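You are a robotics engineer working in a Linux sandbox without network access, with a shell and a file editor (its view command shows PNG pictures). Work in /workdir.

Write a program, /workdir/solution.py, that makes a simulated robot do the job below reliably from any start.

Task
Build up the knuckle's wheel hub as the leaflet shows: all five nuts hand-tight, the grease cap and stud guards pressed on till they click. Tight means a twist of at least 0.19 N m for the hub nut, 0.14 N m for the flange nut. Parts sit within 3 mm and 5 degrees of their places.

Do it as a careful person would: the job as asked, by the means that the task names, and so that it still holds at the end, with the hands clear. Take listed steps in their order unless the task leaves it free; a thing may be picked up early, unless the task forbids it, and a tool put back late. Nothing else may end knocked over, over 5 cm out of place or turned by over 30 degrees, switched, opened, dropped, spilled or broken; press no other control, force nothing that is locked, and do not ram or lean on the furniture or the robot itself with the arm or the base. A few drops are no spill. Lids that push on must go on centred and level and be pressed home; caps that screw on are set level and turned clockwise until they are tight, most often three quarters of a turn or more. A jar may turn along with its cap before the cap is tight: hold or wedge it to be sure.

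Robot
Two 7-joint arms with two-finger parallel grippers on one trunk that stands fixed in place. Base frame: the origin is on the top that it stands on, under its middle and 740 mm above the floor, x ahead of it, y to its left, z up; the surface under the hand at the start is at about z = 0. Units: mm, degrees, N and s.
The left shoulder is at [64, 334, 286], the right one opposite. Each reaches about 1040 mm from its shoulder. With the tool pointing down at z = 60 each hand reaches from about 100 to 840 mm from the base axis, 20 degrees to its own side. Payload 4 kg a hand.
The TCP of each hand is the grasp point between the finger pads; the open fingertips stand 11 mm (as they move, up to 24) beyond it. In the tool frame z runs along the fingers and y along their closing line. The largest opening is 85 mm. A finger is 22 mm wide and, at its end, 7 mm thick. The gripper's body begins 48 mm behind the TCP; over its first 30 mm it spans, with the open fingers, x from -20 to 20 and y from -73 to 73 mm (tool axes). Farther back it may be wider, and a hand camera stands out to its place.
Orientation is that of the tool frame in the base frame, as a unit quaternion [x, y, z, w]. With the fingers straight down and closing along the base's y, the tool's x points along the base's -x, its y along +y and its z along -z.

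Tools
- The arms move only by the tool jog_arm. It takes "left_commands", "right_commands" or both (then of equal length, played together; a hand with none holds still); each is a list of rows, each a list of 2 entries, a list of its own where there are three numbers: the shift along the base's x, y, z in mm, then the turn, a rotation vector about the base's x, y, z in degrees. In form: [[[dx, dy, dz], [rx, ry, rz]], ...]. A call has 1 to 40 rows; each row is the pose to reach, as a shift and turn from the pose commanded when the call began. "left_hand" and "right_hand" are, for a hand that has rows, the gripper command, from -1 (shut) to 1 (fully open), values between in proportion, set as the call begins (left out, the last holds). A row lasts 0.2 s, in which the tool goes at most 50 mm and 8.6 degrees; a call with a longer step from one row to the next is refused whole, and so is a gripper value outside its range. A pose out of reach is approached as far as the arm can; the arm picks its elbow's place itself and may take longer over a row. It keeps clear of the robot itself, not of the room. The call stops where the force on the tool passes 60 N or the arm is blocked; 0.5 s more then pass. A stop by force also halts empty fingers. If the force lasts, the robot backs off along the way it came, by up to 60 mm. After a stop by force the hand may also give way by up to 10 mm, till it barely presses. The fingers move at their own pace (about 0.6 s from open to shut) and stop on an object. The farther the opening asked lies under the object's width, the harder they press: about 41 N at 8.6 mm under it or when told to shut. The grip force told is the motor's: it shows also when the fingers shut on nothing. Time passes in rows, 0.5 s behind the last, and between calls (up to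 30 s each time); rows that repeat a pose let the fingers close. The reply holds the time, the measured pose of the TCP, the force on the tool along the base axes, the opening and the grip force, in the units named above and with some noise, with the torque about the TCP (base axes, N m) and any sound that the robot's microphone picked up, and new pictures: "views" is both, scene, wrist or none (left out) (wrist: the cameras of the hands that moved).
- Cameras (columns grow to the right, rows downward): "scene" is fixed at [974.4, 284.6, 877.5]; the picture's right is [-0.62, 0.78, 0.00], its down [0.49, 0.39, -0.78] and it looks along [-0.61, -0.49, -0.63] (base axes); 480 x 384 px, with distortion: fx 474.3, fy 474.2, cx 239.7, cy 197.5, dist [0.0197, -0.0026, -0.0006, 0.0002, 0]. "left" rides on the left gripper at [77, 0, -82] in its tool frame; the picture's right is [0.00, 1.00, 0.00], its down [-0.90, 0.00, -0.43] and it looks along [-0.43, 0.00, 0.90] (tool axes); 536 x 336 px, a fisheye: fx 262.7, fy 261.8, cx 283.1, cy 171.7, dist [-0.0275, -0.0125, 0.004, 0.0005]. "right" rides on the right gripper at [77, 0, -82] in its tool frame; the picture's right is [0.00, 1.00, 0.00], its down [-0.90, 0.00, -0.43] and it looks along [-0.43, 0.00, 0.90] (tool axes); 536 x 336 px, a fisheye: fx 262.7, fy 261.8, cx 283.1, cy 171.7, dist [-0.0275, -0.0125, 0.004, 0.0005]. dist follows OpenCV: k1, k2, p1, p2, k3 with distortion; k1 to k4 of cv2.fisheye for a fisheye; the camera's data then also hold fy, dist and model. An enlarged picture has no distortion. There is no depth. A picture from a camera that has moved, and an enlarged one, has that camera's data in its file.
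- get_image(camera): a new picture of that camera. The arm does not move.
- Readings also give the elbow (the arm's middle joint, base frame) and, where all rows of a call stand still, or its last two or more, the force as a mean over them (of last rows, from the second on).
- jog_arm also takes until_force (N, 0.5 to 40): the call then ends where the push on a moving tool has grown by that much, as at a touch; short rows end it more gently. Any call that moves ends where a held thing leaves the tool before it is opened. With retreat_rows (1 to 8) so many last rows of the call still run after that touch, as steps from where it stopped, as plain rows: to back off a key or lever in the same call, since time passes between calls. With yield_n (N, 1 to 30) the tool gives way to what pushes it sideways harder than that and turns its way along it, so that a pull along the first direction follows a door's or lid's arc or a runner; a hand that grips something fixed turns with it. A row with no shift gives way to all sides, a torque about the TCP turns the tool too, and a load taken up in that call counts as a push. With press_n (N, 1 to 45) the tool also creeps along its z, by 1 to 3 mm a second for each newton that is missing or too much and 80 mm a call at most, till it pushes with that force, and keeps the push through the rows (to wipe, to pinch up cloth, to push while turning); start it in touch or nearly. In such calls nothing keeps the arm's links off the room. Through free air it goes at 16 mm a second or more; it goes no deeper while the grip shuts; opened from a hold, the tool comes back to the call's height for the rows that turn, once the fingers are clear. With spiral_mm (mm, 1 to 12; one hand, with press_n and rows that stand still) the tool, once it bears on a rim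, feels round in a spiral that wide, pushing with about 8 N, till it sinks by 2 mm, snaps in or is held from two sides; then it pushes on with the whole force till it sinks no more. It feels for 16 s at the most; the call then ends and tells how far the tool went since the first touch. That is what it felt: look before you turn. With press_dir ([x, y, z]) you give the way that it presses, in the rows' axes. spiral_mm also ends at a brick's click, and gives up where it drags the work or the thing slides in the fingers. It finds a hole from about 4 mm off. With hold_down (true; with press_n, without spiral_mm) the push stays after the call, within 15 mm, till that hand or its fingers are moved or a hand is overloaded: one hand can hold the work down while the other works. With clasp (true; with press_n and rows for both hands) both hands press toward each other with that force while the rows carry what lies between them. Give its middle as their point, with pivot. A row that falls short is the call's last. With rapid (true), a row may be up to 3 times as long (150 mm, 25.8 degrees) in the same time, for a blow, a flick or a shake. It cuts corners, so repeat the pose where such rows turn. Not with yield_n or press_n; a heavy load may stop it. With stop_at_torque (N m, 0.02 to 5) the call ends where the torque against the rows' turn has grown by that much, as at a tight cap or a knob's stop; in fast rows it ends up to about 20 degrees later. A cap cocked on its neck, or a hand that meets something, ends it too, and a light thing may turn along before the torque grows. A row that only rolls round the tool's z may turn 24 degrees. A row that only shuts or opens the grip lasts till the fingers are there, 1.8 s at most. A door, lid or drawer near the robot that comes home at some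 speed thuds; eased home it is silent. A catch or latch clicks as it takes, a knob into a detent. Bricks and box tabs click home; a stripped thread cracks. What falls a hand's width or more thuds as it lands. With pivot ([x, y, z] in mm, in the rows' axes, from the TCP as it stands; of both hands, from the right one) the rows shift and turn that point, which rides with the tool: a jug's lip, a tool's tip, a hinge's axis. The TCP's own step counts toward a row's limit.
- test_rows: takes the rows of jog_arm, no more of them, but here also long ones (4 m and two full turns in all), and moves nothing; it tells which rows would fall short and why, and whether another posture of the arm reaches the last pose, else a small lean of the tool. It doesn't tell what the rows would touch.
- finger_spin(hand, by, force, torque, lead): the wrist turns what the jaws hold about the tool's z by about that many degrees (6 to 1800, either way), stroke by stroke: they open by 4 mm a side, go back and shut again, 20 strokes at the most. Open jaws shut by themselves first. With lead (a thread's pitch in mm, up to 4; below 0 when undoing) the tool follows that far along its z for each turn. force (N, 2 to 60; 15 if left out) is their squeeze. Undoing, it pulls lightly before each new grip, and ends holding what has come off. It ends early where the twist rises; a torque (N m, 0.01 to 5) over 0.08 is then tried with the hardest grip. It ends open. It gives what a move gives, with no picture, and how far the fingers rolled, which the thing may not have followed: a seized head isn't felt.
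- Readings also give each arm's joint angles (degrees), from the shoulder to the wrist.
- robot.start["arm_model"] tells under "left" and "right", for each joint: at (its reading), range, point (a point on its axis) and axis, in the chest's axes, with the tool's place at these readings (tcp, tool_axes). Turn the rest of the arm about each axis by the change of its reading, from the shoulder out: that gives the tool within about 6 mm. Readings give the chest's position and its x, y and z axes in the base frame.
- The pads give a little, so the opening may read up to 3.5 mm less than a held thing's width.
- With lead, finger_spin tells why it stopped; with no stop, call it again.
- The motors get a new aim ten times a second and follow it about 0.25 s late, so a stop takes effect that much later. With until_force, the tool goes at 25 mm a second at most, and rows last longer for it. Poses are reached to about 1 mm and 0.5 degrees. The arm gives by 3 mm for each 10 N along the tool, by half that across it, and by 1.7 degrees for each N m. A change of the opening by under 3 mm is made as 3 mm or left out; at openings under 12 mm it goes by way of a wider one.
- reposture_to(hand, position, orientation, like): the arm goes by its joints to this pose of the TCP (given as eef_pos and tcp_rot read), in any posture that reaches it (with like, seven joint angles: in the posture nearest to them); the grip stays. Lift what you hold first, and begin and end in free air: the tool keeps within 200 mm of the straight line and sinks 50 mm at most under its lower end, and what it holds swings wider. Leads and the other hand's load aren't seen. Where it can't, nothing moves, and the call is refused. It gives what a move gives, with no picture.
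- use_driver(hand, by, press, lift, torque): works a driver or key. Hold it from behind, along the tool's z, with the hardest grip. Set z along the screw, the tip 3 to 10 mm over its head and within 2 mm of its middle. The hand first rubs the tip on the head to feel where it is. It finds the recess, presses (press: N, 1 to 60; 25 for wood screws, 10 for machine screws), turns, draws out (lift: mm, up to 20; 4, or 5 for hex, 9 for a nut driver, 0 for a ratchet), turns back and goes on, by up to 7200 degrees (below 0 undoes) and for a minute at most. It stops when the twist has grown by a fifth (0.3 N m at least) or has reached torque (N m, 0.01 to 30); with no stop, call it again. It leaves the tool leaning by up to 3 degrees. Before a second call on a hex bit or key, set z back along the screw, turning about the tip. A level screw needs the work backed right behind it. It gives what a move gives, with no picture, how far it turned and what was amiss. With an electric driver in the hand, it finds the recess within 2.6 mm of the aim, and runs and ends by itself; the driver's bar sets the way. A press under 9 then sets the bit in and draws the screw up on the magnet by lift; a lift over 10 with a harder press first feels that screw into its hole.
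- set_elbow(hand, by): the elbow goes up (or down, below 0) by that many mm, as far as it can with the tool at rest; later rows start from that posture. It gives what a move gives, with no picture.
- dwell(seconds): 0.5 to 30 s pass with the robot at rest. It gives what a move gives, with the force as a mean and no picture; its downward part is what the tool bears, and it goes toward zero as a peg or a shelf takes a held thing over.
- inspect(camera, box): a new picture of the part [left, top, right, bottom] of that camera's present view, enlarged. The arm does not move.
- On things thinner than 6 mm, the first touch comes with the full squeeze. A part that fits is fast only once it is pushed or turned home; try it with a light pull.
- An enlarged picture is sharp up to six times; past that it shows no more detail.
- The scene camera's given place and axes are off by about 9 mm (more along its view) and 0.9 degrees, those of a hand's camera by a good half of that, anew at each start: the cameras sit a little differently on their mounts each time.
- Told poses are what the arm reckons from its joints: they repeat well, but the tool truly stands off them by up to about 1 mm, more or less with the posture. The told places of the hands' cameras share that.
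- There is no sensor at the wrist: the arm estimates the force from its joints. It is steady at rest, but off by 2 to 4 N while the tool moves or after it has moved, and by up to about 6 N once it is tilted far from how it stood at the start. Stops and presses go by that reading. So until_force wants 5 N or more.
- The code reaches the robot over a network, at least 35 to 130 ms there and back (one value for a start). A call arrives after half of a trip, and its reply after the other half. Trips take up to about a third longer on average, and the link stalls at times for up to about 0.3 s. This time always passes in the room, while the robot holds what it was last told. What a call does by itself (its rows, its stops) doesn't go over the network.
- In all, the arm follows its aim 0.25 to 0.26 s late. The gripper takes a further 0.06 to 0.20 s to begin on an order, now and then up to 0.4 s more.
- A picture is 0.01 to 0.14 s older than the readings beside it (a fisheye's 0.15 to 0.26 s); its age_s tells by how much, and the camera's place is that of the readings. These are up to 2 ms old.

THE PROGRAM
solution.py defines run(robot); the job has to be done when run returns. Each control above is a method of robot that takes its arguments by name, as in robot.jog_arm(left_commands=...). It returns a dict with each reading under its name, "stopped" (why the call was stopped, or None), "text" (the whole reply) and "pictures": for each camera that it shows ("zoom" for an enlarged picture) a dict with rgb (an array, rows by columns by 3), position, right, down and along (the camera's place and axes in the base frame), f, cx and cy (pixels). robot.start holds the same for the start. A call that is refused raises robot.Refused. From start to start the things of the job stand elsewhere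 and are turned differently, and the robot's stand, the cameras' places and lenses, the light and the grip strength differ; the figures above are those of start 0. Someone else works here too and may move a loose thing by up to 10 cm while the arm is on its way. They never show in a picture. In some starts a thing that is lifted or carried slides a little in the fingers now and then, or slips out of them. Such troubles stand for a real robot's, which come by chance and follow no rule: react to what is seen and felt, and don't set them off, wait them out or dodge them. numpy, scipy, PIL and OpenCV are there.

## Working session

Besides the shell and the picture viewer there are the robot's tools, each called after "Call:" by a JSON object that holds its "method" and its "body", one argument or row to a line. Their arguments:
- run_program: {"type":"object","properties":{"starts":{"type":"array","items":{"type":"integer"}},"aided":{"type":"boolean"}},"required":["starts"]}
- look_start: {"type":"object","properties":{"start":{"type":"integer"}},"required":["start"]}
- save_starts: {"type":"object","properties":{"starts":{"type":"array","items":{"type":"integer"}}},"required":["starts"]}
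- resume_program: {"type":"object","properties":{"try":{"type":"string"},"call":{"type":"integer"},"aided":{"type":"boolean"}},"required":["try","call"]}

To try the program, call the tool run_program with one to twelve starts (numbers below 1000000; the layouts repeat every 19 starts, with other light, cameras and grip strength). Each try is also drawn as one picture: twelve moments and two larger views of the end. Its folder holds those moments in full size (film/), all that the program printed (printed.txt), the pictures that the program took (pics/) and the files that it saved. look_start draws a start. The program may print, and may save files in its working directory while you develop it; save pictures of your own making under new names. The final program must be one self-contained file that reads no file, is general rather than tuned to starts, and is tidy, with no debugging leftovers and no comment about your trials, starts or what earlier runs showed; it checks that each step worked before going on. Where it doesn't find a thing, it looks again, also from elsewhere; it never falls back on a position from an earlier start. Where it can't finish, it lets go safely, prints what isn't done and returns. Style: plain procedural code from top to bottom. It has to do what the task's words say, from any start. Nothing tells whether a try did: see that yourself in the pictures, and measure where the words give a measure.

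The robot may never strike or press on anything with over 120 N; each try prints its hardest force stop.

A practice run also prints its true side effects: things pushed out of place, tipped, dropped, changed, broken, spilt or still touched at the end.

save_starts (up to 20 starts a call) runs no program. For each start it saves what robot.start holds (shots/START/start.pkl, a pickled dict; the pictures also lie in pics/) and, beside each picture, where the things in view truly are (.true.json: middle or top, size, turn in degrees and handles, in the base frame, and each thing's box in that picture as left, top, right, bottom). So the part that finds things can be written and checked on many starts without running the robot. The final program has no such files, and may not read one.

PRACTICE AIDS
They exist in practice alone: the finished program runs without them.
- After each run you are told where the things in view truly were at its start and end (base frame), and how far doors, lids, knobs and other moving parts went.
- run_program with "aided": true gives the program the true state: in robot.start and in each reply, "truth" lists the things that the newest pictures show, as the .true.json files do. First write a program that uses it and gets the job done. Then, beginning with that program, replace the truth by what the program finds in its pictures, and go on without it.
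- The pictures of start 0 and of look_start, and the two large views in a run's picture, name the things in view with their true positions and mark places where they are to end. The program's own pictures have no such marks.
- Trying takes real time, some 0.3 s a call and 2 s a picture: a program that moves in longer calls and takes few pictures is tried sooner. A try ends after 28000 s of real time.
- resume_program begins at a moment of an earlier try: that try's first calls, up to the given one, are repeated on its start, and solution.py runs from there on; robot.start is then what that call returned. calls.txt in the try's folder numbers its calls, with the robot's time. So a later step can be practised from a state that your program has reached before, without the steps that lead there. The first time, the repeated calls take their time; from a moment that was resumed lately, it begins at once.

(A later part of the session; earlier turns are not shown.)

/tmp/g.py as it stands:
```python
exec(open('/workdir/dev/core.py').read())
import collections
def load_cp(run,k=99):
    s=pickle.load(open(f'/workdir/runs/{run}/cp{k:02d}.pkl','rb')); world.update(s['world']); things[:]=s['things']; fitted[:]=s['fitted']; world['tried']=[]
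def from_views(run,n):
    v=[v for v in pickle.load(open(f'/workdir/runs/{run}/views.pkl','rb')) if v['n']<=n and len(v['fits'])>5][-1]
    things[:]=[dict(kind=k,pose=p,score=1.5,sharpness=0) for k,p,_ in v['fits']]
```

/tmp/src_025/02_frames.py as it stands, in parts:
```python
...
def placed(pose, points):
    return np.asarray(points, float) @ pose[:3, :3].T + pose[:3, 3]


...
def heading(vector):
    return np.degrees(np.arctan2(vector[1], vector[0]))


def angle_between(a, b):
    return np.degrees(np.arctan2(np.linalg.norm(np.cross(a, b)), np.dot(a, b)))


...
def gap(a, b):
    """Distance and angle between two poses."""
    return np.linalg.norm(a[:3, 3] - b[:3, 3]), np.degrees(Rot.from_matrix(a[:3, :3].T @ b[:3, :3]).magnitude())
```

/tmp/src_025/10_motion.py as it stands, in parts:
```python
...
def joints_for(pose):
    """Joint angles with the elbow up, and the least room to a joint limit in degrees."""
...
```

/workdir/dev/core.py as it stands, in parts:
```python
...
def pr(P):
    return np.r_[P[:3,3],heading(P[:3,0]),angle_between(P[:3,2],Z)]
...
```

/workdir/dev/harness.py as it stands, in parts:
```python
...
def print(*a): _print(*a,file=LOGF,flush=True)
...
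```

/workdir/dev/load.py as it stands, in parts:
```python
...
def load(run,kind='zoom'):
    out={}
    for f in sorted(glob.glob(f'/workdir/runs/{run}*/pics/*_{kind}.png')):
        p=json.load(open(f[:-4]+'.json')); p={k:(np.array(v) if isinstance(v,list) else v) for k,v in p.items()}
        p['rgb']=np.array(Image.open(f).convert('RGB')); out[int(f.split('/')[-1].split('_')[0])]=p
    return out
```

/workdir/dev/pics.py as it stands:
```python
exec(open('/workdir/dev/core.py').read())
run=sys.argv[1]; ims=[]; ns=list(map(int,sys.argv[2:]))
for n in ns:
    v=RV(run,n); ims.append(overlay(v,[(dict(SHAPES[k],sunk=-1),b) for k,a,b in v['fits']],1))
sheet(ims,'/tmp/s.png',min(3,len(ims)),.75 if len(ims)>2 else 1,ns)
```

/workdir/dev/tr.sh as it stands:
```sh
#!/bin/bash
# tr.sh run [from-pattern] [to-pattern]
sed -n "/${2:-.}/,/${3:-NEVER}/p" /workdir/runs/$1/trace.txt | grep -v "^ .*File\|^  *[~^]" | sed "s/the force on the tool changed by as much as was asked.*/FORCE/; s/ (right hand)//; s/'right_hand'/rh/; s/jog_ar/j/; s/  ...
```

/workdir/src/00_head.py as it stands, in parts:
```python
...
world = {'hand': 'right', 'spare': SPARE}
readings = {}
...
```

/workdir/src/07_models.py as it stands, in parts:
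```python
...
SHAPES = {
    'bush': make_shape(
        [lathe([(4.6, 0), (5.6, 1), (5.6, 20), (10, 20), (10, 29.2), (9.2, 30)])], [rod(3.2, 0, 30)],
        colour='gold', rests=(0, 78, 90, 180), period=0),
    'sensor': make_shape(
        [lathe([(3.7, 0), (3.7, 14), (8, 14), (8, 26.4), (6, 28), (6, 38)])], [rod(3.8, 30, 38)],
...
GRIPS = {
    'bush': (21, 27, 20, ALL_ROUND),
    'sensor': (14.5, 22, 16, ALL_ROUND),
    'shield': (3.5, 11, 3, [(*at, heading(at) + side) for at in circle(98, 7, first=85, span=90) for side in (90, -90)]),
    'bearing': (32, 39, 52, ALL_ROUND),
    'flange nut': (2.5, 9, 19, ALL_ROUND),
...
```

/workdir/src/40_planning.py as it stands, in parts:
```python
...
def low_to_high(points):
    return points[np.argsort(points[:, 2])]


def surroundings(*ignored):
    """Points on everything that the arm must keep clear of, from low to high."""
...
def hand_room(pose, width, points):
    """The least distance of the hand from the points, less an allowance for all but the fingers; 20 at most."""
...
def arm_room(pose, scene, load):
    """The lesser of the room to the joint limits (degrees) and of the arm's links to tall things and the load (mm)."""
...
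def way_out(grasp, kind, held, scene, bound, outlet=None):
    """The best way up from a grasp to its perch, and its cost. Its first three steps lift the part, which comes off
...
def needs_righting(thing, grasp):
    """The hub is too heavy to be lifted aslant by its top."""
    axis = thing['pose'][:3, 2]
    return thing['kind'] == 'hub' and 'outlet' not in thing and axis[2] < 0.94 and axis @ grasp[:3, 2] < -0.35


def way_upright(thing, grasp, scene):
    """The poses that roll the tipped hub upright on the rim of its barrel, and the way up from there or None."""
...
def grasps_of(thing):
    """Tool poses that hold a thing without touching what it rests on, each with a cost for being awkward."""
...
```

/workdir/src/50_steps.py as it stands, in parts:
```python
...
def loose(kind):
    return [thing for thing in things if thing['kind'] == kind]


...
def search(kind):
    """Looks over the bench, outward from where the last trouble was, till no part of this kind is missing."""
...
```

```bash
cd /workdir; dev/tr.sh 026_start68 "=== step 10" | cut -c1-150 | grep -v "^Going" | head -32; dev/tr.sh 026_start59 "=== step 10" | cut -c1-190 | head -42
```

```text
=== step 10 call 358 wall 1687 hub
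359 j 3 t1359 [374.5 -302.4 430.6] F [-1.8 -0.7 -1.4] op 65.5 0 q3 -10 
360 repost 0 t1366 [258.7 -46.4 430.2] F [-1.4 -0.6 -0.1] op 65.5 0 q3 -8 
361 j 8 t1368 [258.1 -47.1 157.6] F [-1.4 -0.8 -0.2] op 65.5 0 q3 -2 
362 look
 TRUTH wheel hub [273.0, -127.0, 36.0] 49.0 54 [-29.0, 101.0]
363 j 7 t1373 [259.1 -46.9 430.5] F [-1.8 -0.1 -1.1] op 65.5 0 q3 -3 
364 j 4 t1374 [243.4 -76.9 429.9] F [-0.6 0.3 -0.5] op 65.5 0 q3 -4 
365 j 5 t1376 [224.8 -114.1 430.1] F [-1.1 -0.1 -0.7] op 65.5 0 q3 -2 
366 j 8 t1378 [223.7 -112.8 157.7] F [-1.3 0. -0.1] op 65.5 0 q3 -1 
367 look
 TRUTH wheel hub [273.0, -127.0, 36.0] 49.0 54 [-29.0, 101.0]
368 j 7 t1383 [224.6 -113.8 430.1] F [-2.2 -1. -1.3] op 65.5 0 q3 -2 
369 repost 0 t1388 [328.1 -335.1 430.1] F [-1.6 -0.7 -0.3] op 65.5 0 q3 2 
370 repost 0 t1391 [211.7 -546.6 429.6] F [-1.8 0.3 -0.2] op 65.5 0 q3 4 
371 repost L0 t1395 [414.9 425.3 430.3] F [-1.5 0.5 0.1] op 85.2 0 q3 -5 
372 repost L0 t1398 [486.6 132.2 430.3] F [-1.9 0.6 0.6] op 85.2 0 q3 -4 
373 j L14 {'left_hand': 0.32} t1402 [392.2 13.5 213.1] F [-1.7 0.2 1.5] op 56.4 0 q3 -10 
374 j L16 {'left_hand': 0.32} t1406 [303.1 -99.8 54.4] F [-1.4 1.6 -1.4] op 56.4 0 q3 -24 
375 j L2 t1407 [303.5 -99.7 54.3] F [-1.3 1.1 -2.1] op 56.4 0 q3 -24 
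376 j L6 {'until_force': 14} t1409 [285.3 -117.2 37.8] F [-0.8 0.6 0.1] op 56.4 0 q3 -24 
377 j L1 {'left_hand': -1.0} t1411 [285.3 -117.2 37.8] F [-1.1 1.6 0.3] op 36.0 33 q3 -24 
378 set_el L0 {'by': 200} t1412 [285.3 -117.1 37.8] F [-2.3 1.4 -0.6] op 36.0 33 q3 -12 
379 j L3 t1414 [285.7 -116.2 39.] F [-1.1 -0.1 -6.6] op 36.0 33 q3 -12 
Traceback (most recent call last):
RuntimeError: the hub could not be fitted

^^^^^
 raise RuntimeError(f'the {kind} could not be fitted')
RuntimeError: the hub could not be fitted
=== step 10 call 340 wall 1672 hub
341 j 3 t1298 [372. -203.3 430.5] F [-2.8 0.2 -0.4] op 65.3 0 q3 -4 
 PICK hub [232.8 -56.8 1.6] yaw -5.1 axis [0. 0.1] tilt 0 slant 20 askew 20
342 repost 0 t1308 [177.8 -66.5 430.1] F [-2.6 0.8 -1.4] op 65.3 0 q3 -7 
343 j 13 {rh: 0.32} t1311 [203.8 -56.1 169.6] F [-3.6 1.3 0.1] op 56.4 0 q3 -8 
344 look
345 j 4 t1317 [218.8 -54.8 110.3] F [-2.7 2.2 -0.4] op 56.4 0 q3 -4 
346 j 6 {'until_force': 14} t1320 [228.1 -54.7 81.4] F [-3. 0.9 -0.1] op 56.4 0 q3 0 
347 j 1 {rh: -1.0} t1321 [228.3 -55.2 81.4] F [-3.2 0.7 0.4] op 46.0 36 q3 0 
348 j 3 t1322 [229.2 -54.4 81.2] F [-2.8 0.7 -6.] op 46.0 36 q3 0 
349 look
 INHAND hub shift [0.1 -0.3 -0.1] turn [0.2 0.3 -0.5] rel [-82.7 145.2 1.] yaw -5.2 axis [0.5 0.3] q 0.54
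350 j 24 t1328 [295.2 -183.2 392.6] F [-3. 1.1 -1.2] op 8.1 3 q3 9 stopped in row 23: the held thing left the tool
Going on after trouble with the hub: stopped in row 23: the held thing left the tool; the commanded pose is now the measured one
351 j 8 t1332 [330.6 -310.9 390.4] F [-2.3 0.1 -1.1] op 0.0 26 q3 15 heard: thud, thud, thud, thud
352 j 15 t1336 [384.7 -506.4 110.2] F [-1.3 -0.1 0.7] op 0.0 26 q3 35 
353 j 8 {'until_force': 8} t1338 [385.7 -505.7 77.6] F [-1.3 -0.2 -0.3] op 0.0 26 q3 33 
354 j 1 {rh: 0.27} t1339 [385.3 -506. 77.8] F [-1.8 -1.2 -0.5] op 54.3 0 q3 33 
355 set_el 0 {'by': 200} t1340 [385.3 -506. 77.9] F [-2.2 -0.5 -0.7] op 54.3 0 q3 26 
356 j 20 t1346 [385.6 -398.8 429.7] F [-1.8 0.7 -1.3] op 54.3 0 q3 16 
357 repost 0 t1353 [371.9 -202.5 429.8] F [-1.3 0.6 -0.5] op 54.3 0 q3 2 
358 j 4 t1354 [317.9 -203. 356.2] F [-1.5 0.8 -0.8] op 54.3 0 q3 2 
359 look
 TRUTH wheel hub [1283.0, 2429.0, -706.0] 133.0 59 [-764.0, -648.0]
 ONSEAT hub None q 0.18
 PICK hub [385.6 -509.5 -2.6] yaw -91.1 axis [0.1 -0.1] tilt 0 slant 0 askew 0
360 j 3 t1356 [372.8 -202.9 430.] F [-2. 1.5 -1.3] op 54.3 0 q3 2 
361 repost 0 t1359 [386.7 -511. 430.] F [-1.8 0.1 -0.8] op 54.3 0 q3 2 
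362 j 13 {rh: 0.32} t1362 [385.5 -509.3 169.3] F [-1.7 0.7 -0.1] op 54.3 0 q3 2 
363 look
 TRUTH wheel hub [1283.0, 2429.0, -706.0] 133.0 59 [-764.0, -648.0]
 GONE hub [385.6 -509.5 -2.6]
Going on after trouble with the hub: the hub is no longer where it was
364 j 12 t1366 [386.4 -510.2 430.3] F [-2.3 1. -1.3] op 54.3 0 q3 3 
365 repost 0 t1369 [371.8 -202.6 429.3] F [-1.8 0.2 -0.4] op 54.3 0 q3 -3 
366 j 4 t1370 [318.2 -202.7 356.3] F [-1.1 0.2 -0.7] op 54.3 0 q3 -3 
367 look
 TRUTH wheel hub [1283.0, 2429.0, -706.0] 133.0 59 [-764.0, -648.0]
 ONSEAT hub None q 0.22
368 j 3 t1372 [372. -203.1 431.1] F [-2.2 -0.3 -0.1] op 54.3 0 q3 -3 
369 repost 0 t1376 [330. -560.2 430.2] F [-1.5 0.1 -0.5] op 54.3 0 q3 7 
370 j 2 t1377 [330.2 -559.2 399.5] F [-1.8 0.7 -0.5] op 54.3 0 q3 6 
```

```bash
cd /workdir; dev/tr.sh 026_start63 "=== step 8" | cut -c1-150 | grep -v "^[0-9]* \(j [0-9]* t\|repost\|set_el\|look\)\|ONSEAT" | uniq | head -40
```

```text
=== step 8 call 287 wall 1375 flange nut
 PICK flange nut [181.5 -162.8 -1.4] yaw -6.7 axis [0. -0.] tilt 0 slant 24 askew 24
291 j 16 {rh: -0.32} t1107 [173.8 -148.5 118.] F [0.8 -0.2 0.3] op 29.2 0 q3 -8 
294 j 3 {'until_force': 14} t1114 [178.7 -159. 29.9] F [0.2 0.5 1.6] op 29.2 0 q3 2 
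295 j 1 {rh: -1.0} t1116 [178.5 -158.6 30.4] F [-0.4 1. 2.3] op 18.0 25 q3 2 
 TRUTH flange nut [186.0, -166.0, 35.0] 128.0 6 [27.0, 42.0]
 INHAND flange nut shift [-3.2 0.3 -1.8] turn [-0.4 -8.5 -12.9] rel [-125.8 132.3 29.7] yaw 10.5 axis [-19.9 12.4] q 0.34
Going on after trouble with the flange nut: stopped in row 6: the held thing left the tool; the commanded pose is now the measured one
 TRUTH flange nut [250.0, -118.0, 7.0] 65.0 180 [0.0, 13.0]
Going on after trouble with the flange nut: there is no way to grasp the flange nut
 TRUTH flange nut [250.0, -118.0, 7.0] 65.0 180 [0.0, 13.0]
Going on after trouble with the flange nut: there is no way to grasp the flange nut
 TRUTH flange nut [250.0, -118.0, 7.0] 65.0 180 [0.0, 13.0]
Going on after trouble with the flange nut: there is no way to grasp the flange nut
 TRUTH flange nut [250.0, -118.0, 7.0] 65.0 180 [0.0, 13.0]
 NEW flange nut [253.1 -118.6 0.1] tilt 0 s 1.30
 TRUTH flange nut [250.0, -118.0, 7.0] 65.0 180 [0.0, 13.0]
 PICK flange nut [253.1 -118.6 0.1] yaw 41.6 axis [0. 0.] tilt 0 slant 19 askew 19
381 j 17 {rh: -0.32} t1352 [279.4 -123.7 110.2] F [0.5 0. 0.3] op 28.8 0 q3 -5 
 TRUTH flange nut [250.0, -118.0, 7.0] 65.0 180 [0.0, 13.0]
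384 j 5 {'until_force': 14} t1359 [257.5 -119.9 31.8] F [0.8 1.3 2.3] op 28.8 0 q3 -7 
385 j 1 {rh: -1.0} t1360 [258.5 -120.7 37.5] F [0. -1.3 14.2] op 5.6 24 q3 -7 
386 j 1 {rh: -0.32} t1362 [258.3 -120.4 37.3] F [-0.6 1.4 1.2] op 28.8 0 q3 -7 
Going on after trouble with the flange nut: the flange nut is not in the fingers
 TRUTH flange nut [241.0, -121.0, 7.0] 83.0 180 [0.0, 13.0]
Going on after trouble with the flange nut: there is no way to grasp the flange nut
Traceback (most recent call last):
RuntimeError: the flange nut could not be fitted

 raise RuntimeError(f'the {kind} could not be fitted')
RuntimeError: the flange nut could not be fitted

failed in step flange nut 1375.6
=== step 99 call 391 wall 1706 
```

```bash
cd /workdir; dev/tr.sh 026_start65 "=== step 0" "does not go" | cut -c1-230 | grep -v "^[0-9]* \(repost\|set_el\|look\)" | head -36; grep -A1 spiral runs/026_start65/trace.txt | grep -o "the right tool went.*" | head -4
```

```text
=== step 0 call 68 wall 201 bush
69 j 3 t121 [313.2 -10. 429.6] F [-0.2 0.8 -1.6] op 85.3 0 q3 -3 
 PICK bush [379.7 141.2 0.3] yaw 0.0 axis [0. -0.] tilt 0 slant 0 askew 0
70 j 3 t123 [324. 58.7 430.] F [0.9 -0.5 -2.1] op 85.3 0 q3 -1 
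71 j 15 {rh: -0.29} t127 [370.6 126.8 138.3] F [0.4 0.1 -0.6] op 30.4 0 q3 -2 
73 j 5 t131 [381.3 140.7 65.8] F [0.2 -0.6 -1.2] op 30.4 0 q3 -1 
74 j 3 {'until_force': 14} t133 [380.2 140.4 45.3] F [-0.4 -0.2 0.1] op 30.4 0 q3 0 
75 j 1 {rh: -1.0} t134 [380.2 140.5 45.4] F [-0.4 -0.3 0.3] op 20.0 30 q3 0 
76 j 3 t135 [381.1 140.2 75.8] F [-0.9 -0.8 -2.4] op 20.0 30 q3 -1 
 INHAND bush shift [0. -0.1 0.] turn [0.1 -0.1 0.] rel [66.9 390.9 31.1] yaw 0.1 axis [0.1 -0.1] q 0.77
78 j 21 t140 [403.1 -183.6 279.8] F [0.4 -0.6 -0.2] op 20.0 30 q3 9 
 TRUTH guide bush [404.0, -183.0, 247.0] -34.0 0 [232.0, 262.0]
 INHAND bush shift [0.6 0. 1.3] turn [-0.1 -0.3 -0.] rel [90.3 67. 233.8] yaw -30.2 axis [0.1 0.4] q 0.77
80 j 2 t141 [403.4 -185.1 281.1] F [-0.6 0.3 -1.7] op 20.0 30 q3 9 
81 j 9 {'until_force': 10} t144 [403.4 -185.2 253.2] F [-0.4 0.5 -0.5] op 20.0 30 q3 9 stopped in row 9: FORCE
 TRUTH guide bush [405.0, -184.0, 220.0] -34.0 0 [205.0, 235.0]
 INHAND bush shift [0.1 0.1 0.] turn [-0.1 0.3 -0.] rel [90.7 66. 207.2] yaw -30.1 axis [-0.1 -0.3] q 0.71
83 j 2 {'press_n': 12, 'spiral_mm': 4, 'press_dir': [-0.0, -0.0, -1.0]} t151 [403.6 -184. 253.2] F [-0.3 0.4 0.2] op 20.0 30 q3 8 the right tool went since the first touch: [0.1, 1.3, 0.1] |
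84 j 2 {'until_force': 10} t152 [403.6 -184.1 253.1] F [-0.2 0.5 -0.6] op 20.0 30 q3 8 stopped in row 2: FORCE
 TRUTH guide bush [405.0, -184.0, 220.0] -33.0 1 [205.0, 235.0]
 INHAND bush shift [-0.1 -0. -0.] turn [0.1 -0. 0.] rel [90.8 66.4 207.1] yaw -29.4 axis [-0. 0.5] q 0.72
86 j 2 t153 [403.4 -184.1 281.1] F [0.7 -0.4 -2.4] op 20.0 30 q3 8 
 TRUTH guide bush [405.0, -184.0, 248.0] -33.0 1 [233.0, 263.0]
 INHAND bush shift [-0.1 -0. -0.] turn [0.1 -0.2 0.] rel [90.4 66.4 235.1] yaw -29.5 axis [0.2 0.6] q 0.78
88 j 2 t154 [403.2 -184.2 280.7] F [1.3 0. -1.9] op 20.0 30 q3 8 
89 j 9 {'until_force': 10} t157 [402.9 -184.5 253.1] F [-1. -1.1 0.5] op 20.0 30 q3 8 stopped in row 9: FORCE
 TRUTH guide bush [405.0, -184.0, 220.0] -33.0 0 [205.0, 235.0]
 INHAND bush shift [0.1 0. 0.] turn [-0. 0.3 -0.] rel [90.4 66.2 207.1] yaw -30.1 axis [-0.5 0.2] q 0.72
91 j 2 {'press_n': 12, 'spiral_mm': 4, 'press_dir': [-0.0, -0.0, -1.0]} t164 [403.6 -185.7 253.1] F [-1.5 0.1 -3.1] op 20.0 30 q3 7 the right tool went since the first touch: [0.4, -1.3, 0.1
92 j 2 {'until_force': 10} t165 [403.7 -185.6 253.] F [-0.9 0.7 -2.9] op 20.0 30 q3 7 stopped in row 2: FORCE
 TRUTH guide bush [405.0, -184.0, 220.0] -32.0 1 [205.0, 235.0]
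 INHAND bush shift [-0.2 0. -0.1] turn [-0.1 -0.4 -0.] rel [90.9 66.1 207.] yaw -29.2 axis [-0. -0.9] q 0.69
94 j 2 t166 [403.5 -185.8 281.5] F [0.9 0.7 -2.2] op 20.0 30 q3 7 
 TRUTH guide bush [405.0, -185.0, 248.0] -32.0 1 [233.0, 263.0]
 INHAND bush shift [-0.3 0.1 -0.1] turn [-0.2 -0.5 -0.1] rel [90.5 65.7 235.6] yaw -29.1 axis [0.4 -0.5] q 0.77
96 j 2 t168 [403.3 -184.6 280.6] F [0.9 0.2 -1.6] op 20.0 30 q3 7 
the right tool went since the first touch: [0.1, 1.3, 0.1] | stopped in row 2 (right hand): it sank and bears again, or is held from two sides
the right tool went since the first touch: [0.4, -1.3, 0.1] | stopped in row 2 (right hand): it sank and bears again, or is held from two sides
the right tool went since the first touch: [-1.0, -0.6, 0.2] | stopped in row 2 (right hand): it sank and bears again, or is held from two sides
the right tool went since the first touch: [-0.1, 0.9, -1.7]
```

```bash
cd /workdir; dev/tr.sh 026_start73 "=== step 16" "does not go" | cut -c1-170 | grep -v "^[0-9]* \(repost\|set_el\|look\)" | sed -n 2,26p;  for s in 69 76 95; do echo; grep -B24 "guard does not go" runs/026_start$s/trace.txt | grep "INHAND\|spiral" | sed 's/  */ /g; s/jog_ar.*} //' | cut -c1-220 | tail -4; done
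```

```text
688 j 2 t2246 [332.7 -267. 429.9] F [-1.9 -2. -0.7] op 24.8 0 q3 -3 
 PICK guard [477.3 -94.2 1.6] yaw -0.1 axis [-0. -0.] tilt 0 slant 0 askew 0
689 j 6 t2251 [467.8 -99.5 430.5] F [0.2 -1.4 -0.5] op 24.8 0 q3 -12 
690 j 15 {rh: -0.36} t2254 [476.6 -94.8 124.2] F [-1.4 -1.3 1.] op 27.8 0 q3 -10 
692 j 5 t2259 [476.9 -94.4 48.7] F [-1.1 -1.5 1.] op 27.8 0 q3 -9 
693 j 3 {'until_force': 14} t2260 [478. -93.7 28.5] F [-0.6 -0.4 0.4] op 27.8 0 q3 -8 
694 j 1 {rh: -1.0} t2261 [478. -93.7 28.4] F [-0.3 -0.9 0.8] op 17.0 35 q3 -8 
695 j 3 t2262 [477.3 -94.1 60.] F [-0.5 -1. -1.7] op 17.0 35 q3 -9 
 INHAND guard shift [-0. -0.1 0.5] turn [-0. -3.5 -0.] rel [160.6 207.1 33.2] yaw 0.6 axis [3.3 1.5] q 0.80
697 j 22 t2269 [279.2 -335.4 321.2] F [-1.2 -0.9 0.4] op 17.0 34 q3 1 
 TRUTH stud guard [279.0, -335.0, 306.0] 42.0 4 [292.0, 319.0]
 INHAND guard shift [0.2 0. -0.2] turn [0.1 0. 0.3] rel [-34.9 -34.1 294.6] yaw 15.0 axis [0. -0.] q 0.78
699 j 2 t2270 [280.1 -336.5 322.3] F [-0.8 -0.5 -0.6] op 17.0 35 q3 1 
700 j 9 {'until_force': 10} t2272 [279.8 -336.3 313.3] F [-2.1 -0.2 2.] op 17.0 35 q3 1 stopped in row 5: FORCE
 TRUTH stud guard [280.0, -336.0, 298.0] 18.0 4 [284.0, 311.0]
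 INHAND guard shift [-0.1 0. -0.1] turn [0. 0. 0.] rel [-34.4 -35.1 286.8] yaw 15.0 axis [0. -0.1] q 0.75
702 j 2 {'press_n': 12, 'spiral_mm': 4, 'press_dir': [-0.0, -0.0, -1.0]} t2276 [280.2 -335.8 295.1] F [-1.8 -0.4 2.4] op 17.0 35 q3 1 the right tool went since the first 
703 j 2 {'until_force': 10} t2277 [279.8 -335.9 293.7] F [-1.8 -0.9 -1.6] op 17.0 35 q3 1 heard: snap | stopped in row 2: FORCE
 TRUTH stud guard [280.0, -335.0, 278.0] 18.0 2 [265.0, 292.0]
 INHAND guard shift [2.3 -0. -4.4] turn [0. -5.8 0.2] rel [-33.2 -33.2 271.7] yaw 14.6 axis [4.5 3.9] q 0.80
705 j 2 t2278 [280.3 -335.9 318.7] F [-0.4 -0.5 -1.9] op 17.0 35 q3 1 heard: pop
 TRUTH stud guard [281.0, -335.0, 303.0] 17.0 2 [290.0, 316.0]
 INHAND guard shift [0. 0. 0.1] turn [0. -0.1 0.] rel [-32.6 -33.1 296.7] yaw 14.5 axis [4.5 3.8] q 0.80
707 j 2 t2279 [276.7 -338.8 316.9] F [0.1 -0.9 -0.8] op 17.0 35 q3 6 
708 j 7 {'until_force': 10} t2280 [277.2 -338.2 312.6] F [-0.6 -1. 1.] op 17.0 35 q3 6 stopped in row 4: FORCE

 INHAND guard shift [-0. -0. 0.] turn [ 0.1 -0.3 0.4] rel [ 39.5 27.5 295.8] yaw -175.4 axis [-0.5 -0.9] q 0.83
 INHAND guard shift [-0. 0. -0.] turn [ 0. -0. 0.1] rel [ 39.4 27.4 283.3] yaw -174.9 axis [-0.2 0.1] q 0.80
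622 t2069 [ 357.6 -270.4 304.9] F [-1.5 0.4 0. ] op 16.8 32 q3 34 the right tool went since the first touch: [-0.8, 0.6, -1.0] | stopped in row 2 (right hand): it sank and bears again, or is held from two sides
 INHAND guard shift [-0. -0. 0.] turn [ 0. -0.3 0.1] rel [ 38.7 27.8 282.2] yaw -175.9 axis [-1.1 0.3] q 0.81

 INHAND guard shift [-0.1 0.1 -0. ] turn [ 0. -0. -0.] rel [ 34.4 -37.8 295. ] yaw 120.3 axis [ 0.1 -0.5] q 0.85
 INHAND guard shift [-1.8 0.1 1.5] turn [ 0. 0. -0.1] rel [ 32.7 -32.1 288.4] yaw 119.8 axis [0.1 0.2] q 0.88
648 t2183 [ 357.6 -351. 310.8] F [2.4 1.8 7.9] op 17.3 26 q3 7 the right tool went since the first touch: [0.1, -0.6, -0.3]
 INHAND guard shift [ 0.8 -0.1 -0.9] turn [-0. -0.8 0.1] rel [ 33.4 -34.7 288.2] yaw 120.1 axis [ 0.3 -1.1] q 0.76

 INHAND guard shift [-0. 0. 0.] turn [ 0. -0.1 -0.1] rel [-34. -37.3 294.8] yaw 73.9 axis [-0.3 -0.9] q 0.79
 INHAND guard shift [0. 0.2 0. ] turn [-0. 0. 0.4] rel [-34.8 -34.5 287.9] yaw 74.7 axis [ 0.4 -0. ] q 0.79
654 t2194 [ 275.3 -356. 312. ] F [3.4 1.5 9.8] op 16.8 40 q3 -8 the right tool went since the first touch: [0.1, -1.2, 0.0]
 INHAND guard shift [-0. 0. -0.] turn [-0. 0. -0.] rel [-34.7 -35.6 287.8] yaw 74.9 axis [ 0.3 -0. ] q 0.81
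```

```bash
cd /workdir; dev/tr.sh 026_start95 "=== step 16" "does not go" | cut -c1-200 | grep -v "^[0-9]* \(repost\|set_el\|look\)" | sed -n 2,23p; grep "^6[45][0-9] .*spiral" runs/026_start95/trace.txt | cut -c150-; python3 dev/pics.py 026_start95 $(dev/tr.sh 026_start95 "=== step 16" "does not go" | grep " look" | cut -d' ' -f1 | head -6)
```

```text
619 j 2 t2096 [338.1 -273.2 431.] F [-0.2 -1.5 2.6] op 24.8 0 q3 16 
 PICK guard [416.3 -524.6 13.9] yaw -103.0 axis [-28.5 -49.7] tilt 90 slant 50 askew 40
622 j 20 {rh: -0.36} t2110 [386.8 -573.3 105.2] F [0.8 -1.3 3.5] op 28.1 0 q3 -13 
 TRUTH stud guard [408.0, -538.0, 9.0] -31.0 90 [-3.0, 21.0]
624 j 6 t2112 [402.9 -550. 45.3] F [1.4 0.8 5.3] op 28.1 0 q3 -16 
625 j 3 {'until_force': 14} t2114 [402.8 -549.4 25.8] F [2.2 0.6 4.3] op 28.1 0 q3 -15 
626 j 1 {rh: -1.0} t2115 [402.8 -549.4 25.8] F [2.2 0.6 4.3] op 16.8 39 q3 -15 
627 j 3 t2116 [402.5 -550.2 55.2] F [0.6 0.2 3.3] op 16.8 40 q3 -15 
 TRUTH stud guard [408.0, -539.0, 38.0] -32.0 89 [26.0, 50.0]
 INHAND guard shift [0.2 0.1 0.] turn [0. 0.3 -0.3] rel [99.2 -229.7 37.2] yaw -82.7 axis [-29. -49.4] q 0.78
629 j 24 t2123 [293. -389. 330.4] F [1.4 -2.6 3.] op 16.8 40 q3 -14 
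630 j 7 t2125 [287.9 -376.9 330.] F [1.2 -0.4 2.3] op 16.8 40 q3 -14 
631 j 7 t2127 [282. -364.3 331.] F [0.6 0.2 3.9] op 16.8 40 q3 -14 
632 j 8 t2129 [275.7 -350.9 320.7] F [1.2 0. 3.6] op 16.8 40 q3 -15 
 TRUTH stud guard [280.0, -335.0, 308.0] -136.0 178 [294.0, 321.0]
 INHAND guard shift [-0. -0.1 -0.] turn [0. -0.4 -0.4] rel [-35.1 -34.2 295.9] yaw 75.4 axis [-0.2 -0.4] q 0.70
634 j 2 t2130 [276.4 -351.6 320.3] F [0.3 -0.5 2.8] op 16.8 40 q3 -15 
635 j 8 {'until_force': 10} t2132 [277.2 -351.8 313.7] F [0.9 -1.4 5.2] op 16.8 40 q3 -15 stopped in row 4: FORCE
 TRUTH stud guard [281.0, -336.0, 300.0] -137.0 178 [287.0, 314.0]
 INHAND guard shift [-0.1 -0.4 0.6] turn [0.1 6.2 -1.6] rel [-33.1 -35.1 288.3] yaw 76.1 axis [0.6 6.4] q 0.66
637 j 2 {'press_n': 12, 'spiral_mm': 4, 'press_dir': [-0.0, -0.0, -1.0]} t2149 [277. -352.2 313.5] F [1.4 -0.1 11.1] op 16.8 40 q3 -13 the right tool went since the first touch: [-0.3, -0.7,
638 j 6 {'until_force': 10} t2150 [276.8 -351.8 313.6] F [2. -1.9 4.4] op 16.8 40 q3 -13 stopped in row 3: FORCE
ght tool went since the first touch: [0.7, -1.3, -0.2]
 tool went since the first touch: [0.1, -1.2, 0.0]
```

View /tmp/s.png

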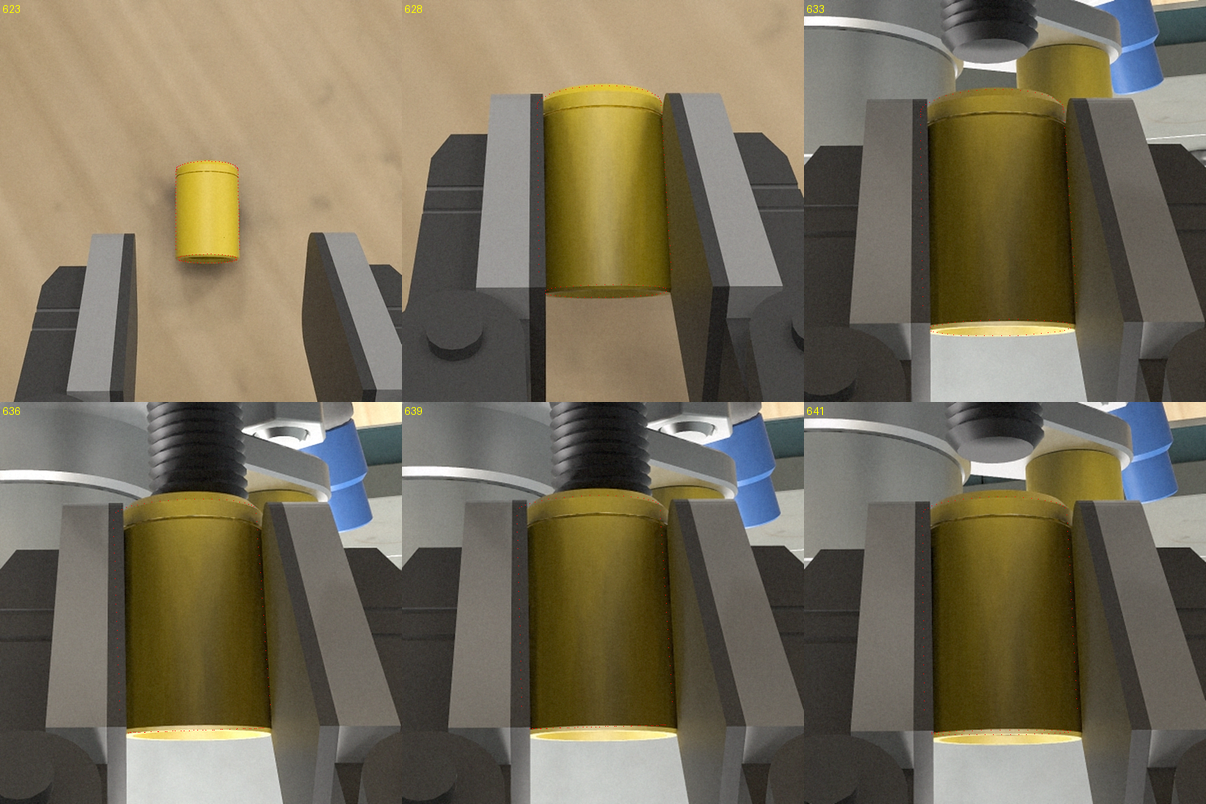

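```bash
cd /workdir; f(){ dev/tr.sh $1 "=== step $2" "$3" | grep -v "^[0-9]* \(j [0-9]* t\|repost\|set_el\|look\)\|^===" | cut -c1-${5:-150} | tail -$4; echo; }; f 026_start69 11 "=== step 12" 26 135; f 026_start69 2 "not in the" 6; f 026_start73 6 "not in the" 6;  f 026_start74 0 "not in the" 6; f 026_start75 3 "not in the" 6; f 026_start67 3 "does not sit" 7
```

```text
416 j 1 {rh: -0.01} t1521 [215.7 83.2 32.5] F [0.5 0.7 1.] op 42.0 0 q3 -4 
Going on after trouble with the washer: the washer is not in the fingers
 NEW washer [215.4 84. 11.8] tilt 0 s 1.74
 PICK washer [215.4 84. 11.8] yaw -0.0 axis [-0. 0.] tilt 0 slant 0 askew 0
423 j 15 {rh: -0.01} t1539 [220.9 82.8 127.8] F [-0.5 1.7 0.8] op 42.0 0 q3 -4 
426 j 3 {'until_force': 14} t1544 [215.8 84.1 32.8] F [-0.4 1.9 1.1] op 42.0 0 q3 -3 
427 j 1 {rh: -1.0} t1545 [215.4 84. 32.7] F [-1.8 1.7 3.2] op 36.0 33 q3 -3 
428 j 1 {rh: -0.01} t1546 [215.5 84. 32.7] F [-0.5 1.9 0.8] op 42.0 0 q3 -3 
Going on after trouble with the washer: the washer is not in the fingers
 GONE hub nut [399.8 75.9 -0.3]
 NEW hub nut [400.7 76.8 -0.6] tilt 0 s 1.62
 NEW rack [-15.1 -584.2 0.1] tilt 0 s 1.36
 NEW washer [216.3 84. 11.7] tilt 0 s 1.75
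 PICK washer [216.3 84. 11.7] yaw 0.0 axis [0. 0.] tilt 0 slant 0 askew 0
488 j 15 {rh: -0.01} t1651 [220.3 82.1 127.2] F [0.3 2. 0.2] op 42.0 0 q3 24 
491 j 3 {'until_force': 14} t1655 [216.1 83.8 33.3] F [-0.4 0.8 3.] op 42.0 0 q3 18 
492 j 1 {rh: -1.0} t1657 [216.4 84.4 35.5] F [-1.2 0.8 8.3] op 31.8 33 q3 18 
 INHAND washer shift [-1. 0.1 -0.7] turn [0. -0.2 -0.] rel [-100.6 384.6 37.6] yaw -0.2 axis [-0. 0.3] q 0.59
 TRUTH hub washer [315.0, -300.0, 301.0] 30.0 0 [300.0, 303.0]
 INHAND washer shift [-0. -0. -0.] turn [0. -0.3 0.] rel [0.3 0.1 299.7] yaw -60.1 axis [-0.1 -0.2] q 0.61
500 j 6 {'until_force': 10} t1670 [314.4 -302.2 301.9] F [-1.4 1.5 6.9] op 31.8 33 q3 14 
 TRUTH hub washer [315.0, -301.0, 280.0] 30.0 0 [279.0, 282.0]
 INHAND washer shift [0. 0. 0.] turn [0.1 0.2 -0.] rel [0.1 -0.7 278.9] yaw -60.0 axis [-0.2 0.2] q 0.61
502 j 1 {rh: -0.06} t1671 [314.3 -302.2 301.9] F [-0.5 1.2 0.8] op 40.9 0 q3 14 
 TRUTH hub washer [315.0, -300.0, 277.0] 29.0 0 [276.0, 279.0]
 ONSEAT washer ('[-0.5 -0.5 275.8] yaw -0.0 axis [0.7 0.2]', array([-0.2, 0.7, 0.7])) q 0.64

115 j 12 {rh: -0.39} t220 [184.2 -116.4 241.] F [0. 1.1 -0.7] op 25.5 0 q3 -5 
116 j 12 {rh: -0.39} t223 [183.2 -212.5 101.5] F [1.5 -0.2 -1.1] op 25.5 0 q3 -3 
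119 j 6 {'until_force': 14} t230 [201. -274.7 52.8] F [-0.4 2.1 0.3] op 25.5 0 q3 1 
120 j 1 {rh: -1.0} t232 [201. -274.8 52.7] F [-0.5 2.1 0.3] op 0.0 26 q3 1 
121 j 1 {rh: -0.39} t233 [201. -274.7 52.7] F [-0.5 2.2 0.3] op 25.9 0 q3 1 
Going on after trouble with the sensor: the sensor is not in the fingers

 PICK flange nut [157.5 -165.3 -0.1] yaw 18.3 axis [0. 0.] tilt 0 slant 26 askew 26
287 j 16 {rh: -0.32} t755 [155. -145.8 119.5] F [-0.1 -1.5 -0.3] op 29.2 0 q3 -9 
290 j 3 {'until_force': 14} t763 [156.1 -158.9 33.5] F [-0.9 -2.6 1.] op 29.2 0 q3 -3 
291 j 1 {rh: -1.0} t765 [155.9 -156.7 36.7] F [-0.5 -1. 1.7] op 0.0 26 q3 -3 stopped in row 1: the held thing left the tool
292 j 1 {rh: -0.32} t766 [155.8 -156.7 36.3] F [0.8 -0.5 0.4] op 28.9 0 q3 -3 
Going on after trouble with the flange nut: the flange nut is not in the fingers

 PICK bush [102.9 -39.4 -0.] yaw 0.0 axis [-0. 0.] tilt 0 slant 19 askew 19
71 j 15 {rh: -0.29} t142 [124.4 -46.6 139.] F [-2.4 0.3 1.5] op 30.4 0 q3 -13 
74 j 3 {'until_force': 14} t149 [106.1 -40.6 50.4] F [0.3 -0.6 1.1] op 30.4 0 q3 -20 
75 j 1 {rh: -1.0} t150 [106. -40.6 50.2] F [0.3 -1. 1.7] op 0.0 33 q3 -20 
76 j 1 {rh: -0.29} t151 [106. -40.6 50.2] F [0.2 -1. 1.7] op 30.0 0 q3 -20 
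Going on after trouble with the bush: the bush is not in the fingers

 PICK shield [231.1 -580.9 1.9] yaw -179.5 axis [-0. -0.] tilt 0 slant 0 askew 0
136 j 15 {rh: -0.69} t276 [294.9 -654.7 124.8] F [0.1 -1.5 0.] op 13.2 0 q3 2 
141 j 3 {'until_force': 14} t283 [294.1 -656.2 29.6] F [-0.2 -0.6 -0.5] op 13.2 0 q3 2 
142 j 1 {rh: -1.0} t284 [294.1 -656.1 29.5] F [-0.4 -0.7 -0.4] op 0.0 26 q3 2 
143 j 1 {rh: -0.69} t285 [294.1 -656.2 29.5] F [-0.3 -0.7 -0.5] op 12.8 0 q3 2 
Going on after trouble with the shield: the shield is not in the fingers

 INHAND shield shift [0.6 0.6 3.6] turn [-1.4 0.2 0.5] rel [-75.7 -288.3 28.] yaw 28.9 axis [2. 0.1] q 0.76
 TRUTH splash shield [299.0, -315.0, 305.0] 90.0 1 [295.0, 316.0]
 INHAND shield shift [1. 0.6 1.7] turn [-1.1 0.4 0.7] rel [0.6 -1.1 298.1] yaw 89.4 axis [0.1 1.1] q 0.74
152 j 19 {'until_force': 10} t280 [260.7 -382.7 257.9] F [-3.3 -3.8 2.1] op 3.2 18 q3 -3 
 TRUTH splash shield [299.0, -315.0, 241.0] 90.0 8 [221.0, 261.0]
 INHAND failed q 0.24961993284973297
Going on after trouble with the shield: the shield does not sit in the fingers as it should
```

```bash
cd /workdir; f(){ dev/tr.sh $1 "=== step $2" "$3" | grep -B3 "^Going on.*left the\|PICK" | grep "PICK\|INHAND\|left the tool$\|TRUTH" | cut -c1-170; echo; }; f 026_start73 10 "=== step 11"; f 026_start69 10 "=== step 11"; f 026_start75 4 "=== step 5"; grep -h "INHAND" runs/026_*/trace.txt | sed 's/\[ */[/g; s/  */ /g' | python3 -c "
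import sys,re,numpy as np
for l in sys.stdin:
    m=re.search(r'INHAND (.*) shift \[(.*?)\] turn \[(.*?)\].* q (.*)',l)
    if m:
        s=np.array(m[2].split(),float)
        if s[2]>2.5 and m[1]!='shield': print(m[1],s,m[3],m[4])
"
```

```text
 PICK hub [339.7 186.8 0.2] yaw 72.2 axis [0. 0.] tilt 0 slant 0 askew 0
 INHAND hub shift [1.1 -0.1 0.5] turn [0. 0.4 -0.1] rel [23.3 486.9 29.9] yaw 72.5 axis [0. -0.5] q 0.60
432 j 12 t1555 [332.6 31.9 202.9] F [0.2 -0.1 0.2] op 0.0 25 q3 3 heard: thud | stopped in row 9: the held thing left the tool
 PICK hub [334.5 64.4 0.] yaw 54.3 axis [-0. 0.] tilt 0 slant 0 askew 0
 INHAND hub shift [0.5 -0. 0.2] turn [-0. 0.1 -0.1] rel [18.2 365.5 30.1] yaw 54.3 axis [-0.3 0.2] q 0.63
456 j 13 t1600 [322. -162.8 326.2] F [-0.9 -1. 0.] op 0.0 28 q3 14 stopped in row 6: the held thing left the tool
 PICK hub [410.1 164.7 2.9] yaw 60.2 axis [0.1 0.3] tilt 0 slant 0 askew 0
524 j 3 t1746 [408.9 160.3 108.6] F [-0.9 -1.3 -0.6] op 14.4 3 q3 -2 stopped in row 3: the held thing left the tool
 PICK hub [384.2 166.7 11.1] yaw 60.0 axis [-0. -0.1] tilt 0 slant 0 askew 0
 PICK hub [431. 149.3 0.5] yaw 60.4 axis [-0.1 0.] tilt 0 slant 0 askew 0

 PICK hub [230.3 4. 13.3] yaw 107.4 axis [-14.4 45.3] tilt 56 slant 26 askew 30
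404 j 10 t1494 [314.9 -308.5 385.6] F [0.1 0. 1.4] op 0.0 17 q3 44 stopped in row 10: the held thing left the tool

 PICK bearing [412.3 -614.9 0.3] yaw 12.1 axis [-0. 0.] tilt 0 slant 0 askew 0
209 j 3 t410 [412.6 -615.2 82.8] F [-0.9 -0.4 -0.7] op 31.9 2 q3 1 stopped in row 3: the held thing left the tool
211 j 17 t412 [412.5 -615.1 82.6] F [-0.8 -0.3 -0.9] op 0.0 21 q3 1 stopped in row 1: the held thing left the tool
 PICK bearing [412.1 -614.9 0.1] yaw 10.5 axis [0. -0.] tilt 0 slant 0 askew 0

bush [-1.4 -0.1  2.6] 0.1 -6.9 0.9 0.27
bush [ 8.7  0.2 19.4] 0.4 35.7 -1.5 0.51
bush [ 1.2 -0.4  9.3] -0.1 12.6 1.4 0.60
seal [ 0.  -0.   2.7] -0.1 -0.4 -0.  0.65
cap [ 1.9 -0.   6.4] -0.1 2.3 0.  0.75
bearing [1.4 0.  6.7] 0. 1.9 0.4 0.54
bearing [ 0.5 -0.   2.9] 0.1 0.5 0.8 0.53
guard [-3.4 -0.2  2.8] -0.1 -1.5 0.1 0.68
guard [-1.5 -0.   2.8] 0.2 3. -0.3 0.78
flange nut [ 1.  -0.3  7.1] -0.1 3.6 -0.3 0.55
guard [-3.4 -0.   4.1] -0. 2.2 -0.9 0.85
flange nut [-4.7  0.1  5.7] -11.8 0.1 -14.5 0.37
```

```bash
cd /workdir; cat >> /tmp/g.py <<'E'
def desc(way,t):
    if way is None: return None
    h=np.linalg.inv(t['pose'])@way[0]
    return 'slant %.0f head %.0f pads %s cant %.0f n%d lift %.0f'%(angle_between(way[0][:3,2],-Z),heading(-way[0][:3,2]),placed(h,12*Z).round(),np.degrees(np.arcsin(h[2,1])),len(way),gap(way[0],way[3])[0])
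def why(t,hand,ign=()):
    world['hand']=hand; sc=surroundings(t,*ign); c=collections.Counter(); kind=t['kind']; w=GRIPS[kind][2]+10; best=[]
    for cost,g in grasps_of(t):
        if joints_for(g)[1]<4: c['joints']+=1; continue
        held=np.linalg.inv(g)@t['pose']; own=low_to_high(placed(t['pose'],SHAPES[kind]['skin']))
        if hand_room(g,w,own)<=.3: c['own']+=1; continue
        hr=hand_room(g,w,sc['points']); ar=arm_room(g,sc,None)
        if hr<1: c['hand']+=1; continue
        if ar<1: c['arm']+=1; continue
        way,tc=way_out(g,kind,held,sc,30) if c['ok']<5 else (1,0)
        if way is not None and needs_righting(t,g) and way_upright(t,g,sc)[1] is None: c['right']+=1; continue
        c['way' if way is None else 'ok']+=1; best.append((round(float(hr),1),round(float(ar),1),round(float(cost),1),round(angle_between(g[:3,2],-Z)),round(heading(-g[:3,2])),way is not None))
    print(hand,dict(c),sorted(best,reverse=True)[:4]); world['hand']='right'
def at(P,hand='right'): readings.update({hand+'_eef_pos':P[:3,3],hand+'_tcp_rot':Rot.from_matrix(P[:3,:3]).as_quat()})
E
cat > /tmp/g7.py <<'E'
exec(open('/tmp/g.py').read())
load_cp('026_start63'); from_views('026_start63',330); world['spare']=4; t=loose('flange nut')[0]; print(pr(t['pose']),[(o['kind'],o['pose'][:3,3].round()) for o in things])
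others=[o for o in things if o is not t and o['kind'] in GRIPS]
for sp in (4,0):
  world['spare']=sp
  for h in ('right','left'): why(t,h); why(t,h,others)
load_cp('026_start68',10); from_views('026_start68',368); world['spare']=4; t=loose('hub')[0]; print(pr(t['pose']),t['pose'][:3,2])
for h in ('right','left'): why(t,h)
E
export OMP_NUM_THREADS=1 OPENBLAS_NUM_THREADS=1; time python3 /tmp/g7.py; python3 - <<'E'
import pickle
for r,a in (('026_start63',300),('026_start68',360)): print([v['n'] for v in pickle.load(open(f'/workdir/runs/{r}/views.pkl','rb')) if v['n']>a])
E
```

```text
[ 177.96  -91.15   13.   -159.79  180.  ] [('hub holder', array([213., -64.,   0.])), ('guard', array([ 441., -368.,   -0.])), ('guard', array([ 458., -163.,   -0.])), ('seal', array([ 465., -699.,   -0.])), ('flange nut', array([178., -91.,  13.])), ('rack', array([325., -37.,   0.])), ('hub', array([215., -65.,   5.])), ('cap', array([407., -44.,  -1.])), ('washer rest', array([215.,  85.,   1.])), ('washer', array([216.,  87.,  11.])), ('guard', array([144., -28.,  -0.])), ('hub nut', array([414., 115.,  -0.])), ('guard', array([472., -39.,  -0.]))]
right {'joints': 578, 'hand': 307, 'own': 51} []
right {'joints': 578, 'hand': 307, 'own': 51} []
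left {'hand': 672, 'own': 33, 'joints': 231} []
left {'hand': 672, 'own': 33, 'joints': 231} []
right {'joints': 578, 'hand': 307, 'own': 51} []
right {'joints': 578, 'hand': 307, 'own': 51} []
left {'hand': 672, 'own': 33, 'joints': 231} []
left {'hand': 672, 'own': 33, 'joints': 231} []
[ 299.17 -110.1    15.1  -130.55   53.65] [-0.68 -0.43  0.59]
right {'hand': 12, 'way': 4, 'own': 53, 'joints': 93} [(6.4, 1.6, 7.6, 62, 43, False), (6.0, 1.8, 6.8, 57, 44, False), (5.0, 2.0, 6.0, 52, 45, False), (2.4, 2.4, 5.5, 47, 46, False)]
left {'hand': 77, 'ok': 1, 'way': 3, 'own': 81} [(6.4, 6.0, 7.6, 62, 43, True), (6.0, 7.5, 6.8, 57, 44, False), (5.0, 9.4, 6.0, 52, 45, False), (2.4, 12.0, 5.5, 47, 46, False)]
[304, 309, 313, 318, 321, 326, 333, 338, 341, 346, 353, 358, 361, 366, 373, 378, 382, 391]
[362, 367]
real	0m13.170s
user	0m12.919s
sys	0m0.244s
```

```bash
cd /workdir; python3 dev/pics.py 026_start63 309 318 321 326 378 382; cp /tmp/s.png /tmp/s1.png; python3 dev/pics.py 026_start68 362 367; dev/tr.sh 026_start63 "^29[6-9] " "^32[2-9] " | grep -v "^[0-9]* \(repost\|set_el\)" | cut -c1-120 | head -30
```

```text
296 j 3 t1117 [178.6 -159.4 59.] F [1.2 0.5 -1.2] op 17.6 24 q3 -2 
297 look
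 TRUTH flange nut [186.0, -166.0, 35.0] 128.0 6 [27.0, 42.0]
 INHAND flange nut shift [-3.2 0.3 -1.8] turn [-0.4 -8.5 -12.9] rel [-125.8 132.3 29.7] yaw 10.5 axis [-19.9 12.4] q 0.3
298 j 10 t1123 [173.7 -146. 127.9] F [0.2 0.4 0.7] op 0.0 18 q3 -9 stopped in row 6: the held thing left the tool
Going on after trouble with the flange nut: stopped in row 6: the held thing left the tool; the commanded pose is now th
299 j 5 t1124 [203.3 -175.7 215.9] F [0.5 0.6 -0.1] op 0.0 18 q3 -2 
300 j 6 t1126 [249.2 -227.9 301.7] F [-0.4 0.5 0.3] op 0.0 18 q3 12 
301 j 18 t1130 [379.6 -377.6 429.3] F [0.1 -0.1 0.8] op 0.0 18 q3 31 
303 j 4 t1139 [343.7 -337.1 348.6] F [-0.7 1.2 1.3] op 0.0 18 q3 3 
304 look
 TRUTH flange nut [250.0, -118.0, 7.0] 65.0 180 [0.0, 13.0]
 ONSEAT flange nut None q 0.21
305 j 3 t1143 [399.6 -337.2 430.3] F [0.3 1. -0.1] op 0.0 18 q3 3 
308 j 9 t1154 [140.9 -16.2 145.2] F [-1. 1.8 -0.4] op 0.0 18 q3 -17 
309 look
 TRUTH flange nut [250.0, -118.0, 7.0] 65.0 180 [0.0, 13.0]
310 j 8 t1158 [192.6 -33.4 430.2] F [-1.1 0.4 -0.9] op 0.0 18 q3 -13 
312 j 5 t1170 [134.6 -129.3 332.5] F [1.8 0.9 -0.2] op 0.0 18 q3 -13 
313 look
 TRUTH flange nut [250.0, -118.0, 7.0] 65.0 180 [0.0, 13.0]
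314 j 4 t1172 [164.5 -93.4 429.9] F [-0.7 -1.3 -0.9] op 0.0 18 q3 -3 
317 j 4 t1180 [345.1 -336.7 349.7] F [-0.4 0.8 -0.1] op 0.0 19 q3 6 
318 look
 TRUTH flange nut [250.0, -118.0, 7.0] 65.0 180 [0.0, 13.0]
 ONSEAT flange nut None q 0.21
Going on after trouble with the flange nut: there is no way to grasp the flange nut
319 j 3 t1190 [398.2 -337.7 430.5] F [0.6 0.9 -1.4] op 0.0 18 q3 7 
320 j 4 t1191 [344.9 -337.2 349.1] F [0.8 1. -0.2] op 0.0 18 q3 6 
321 look
```

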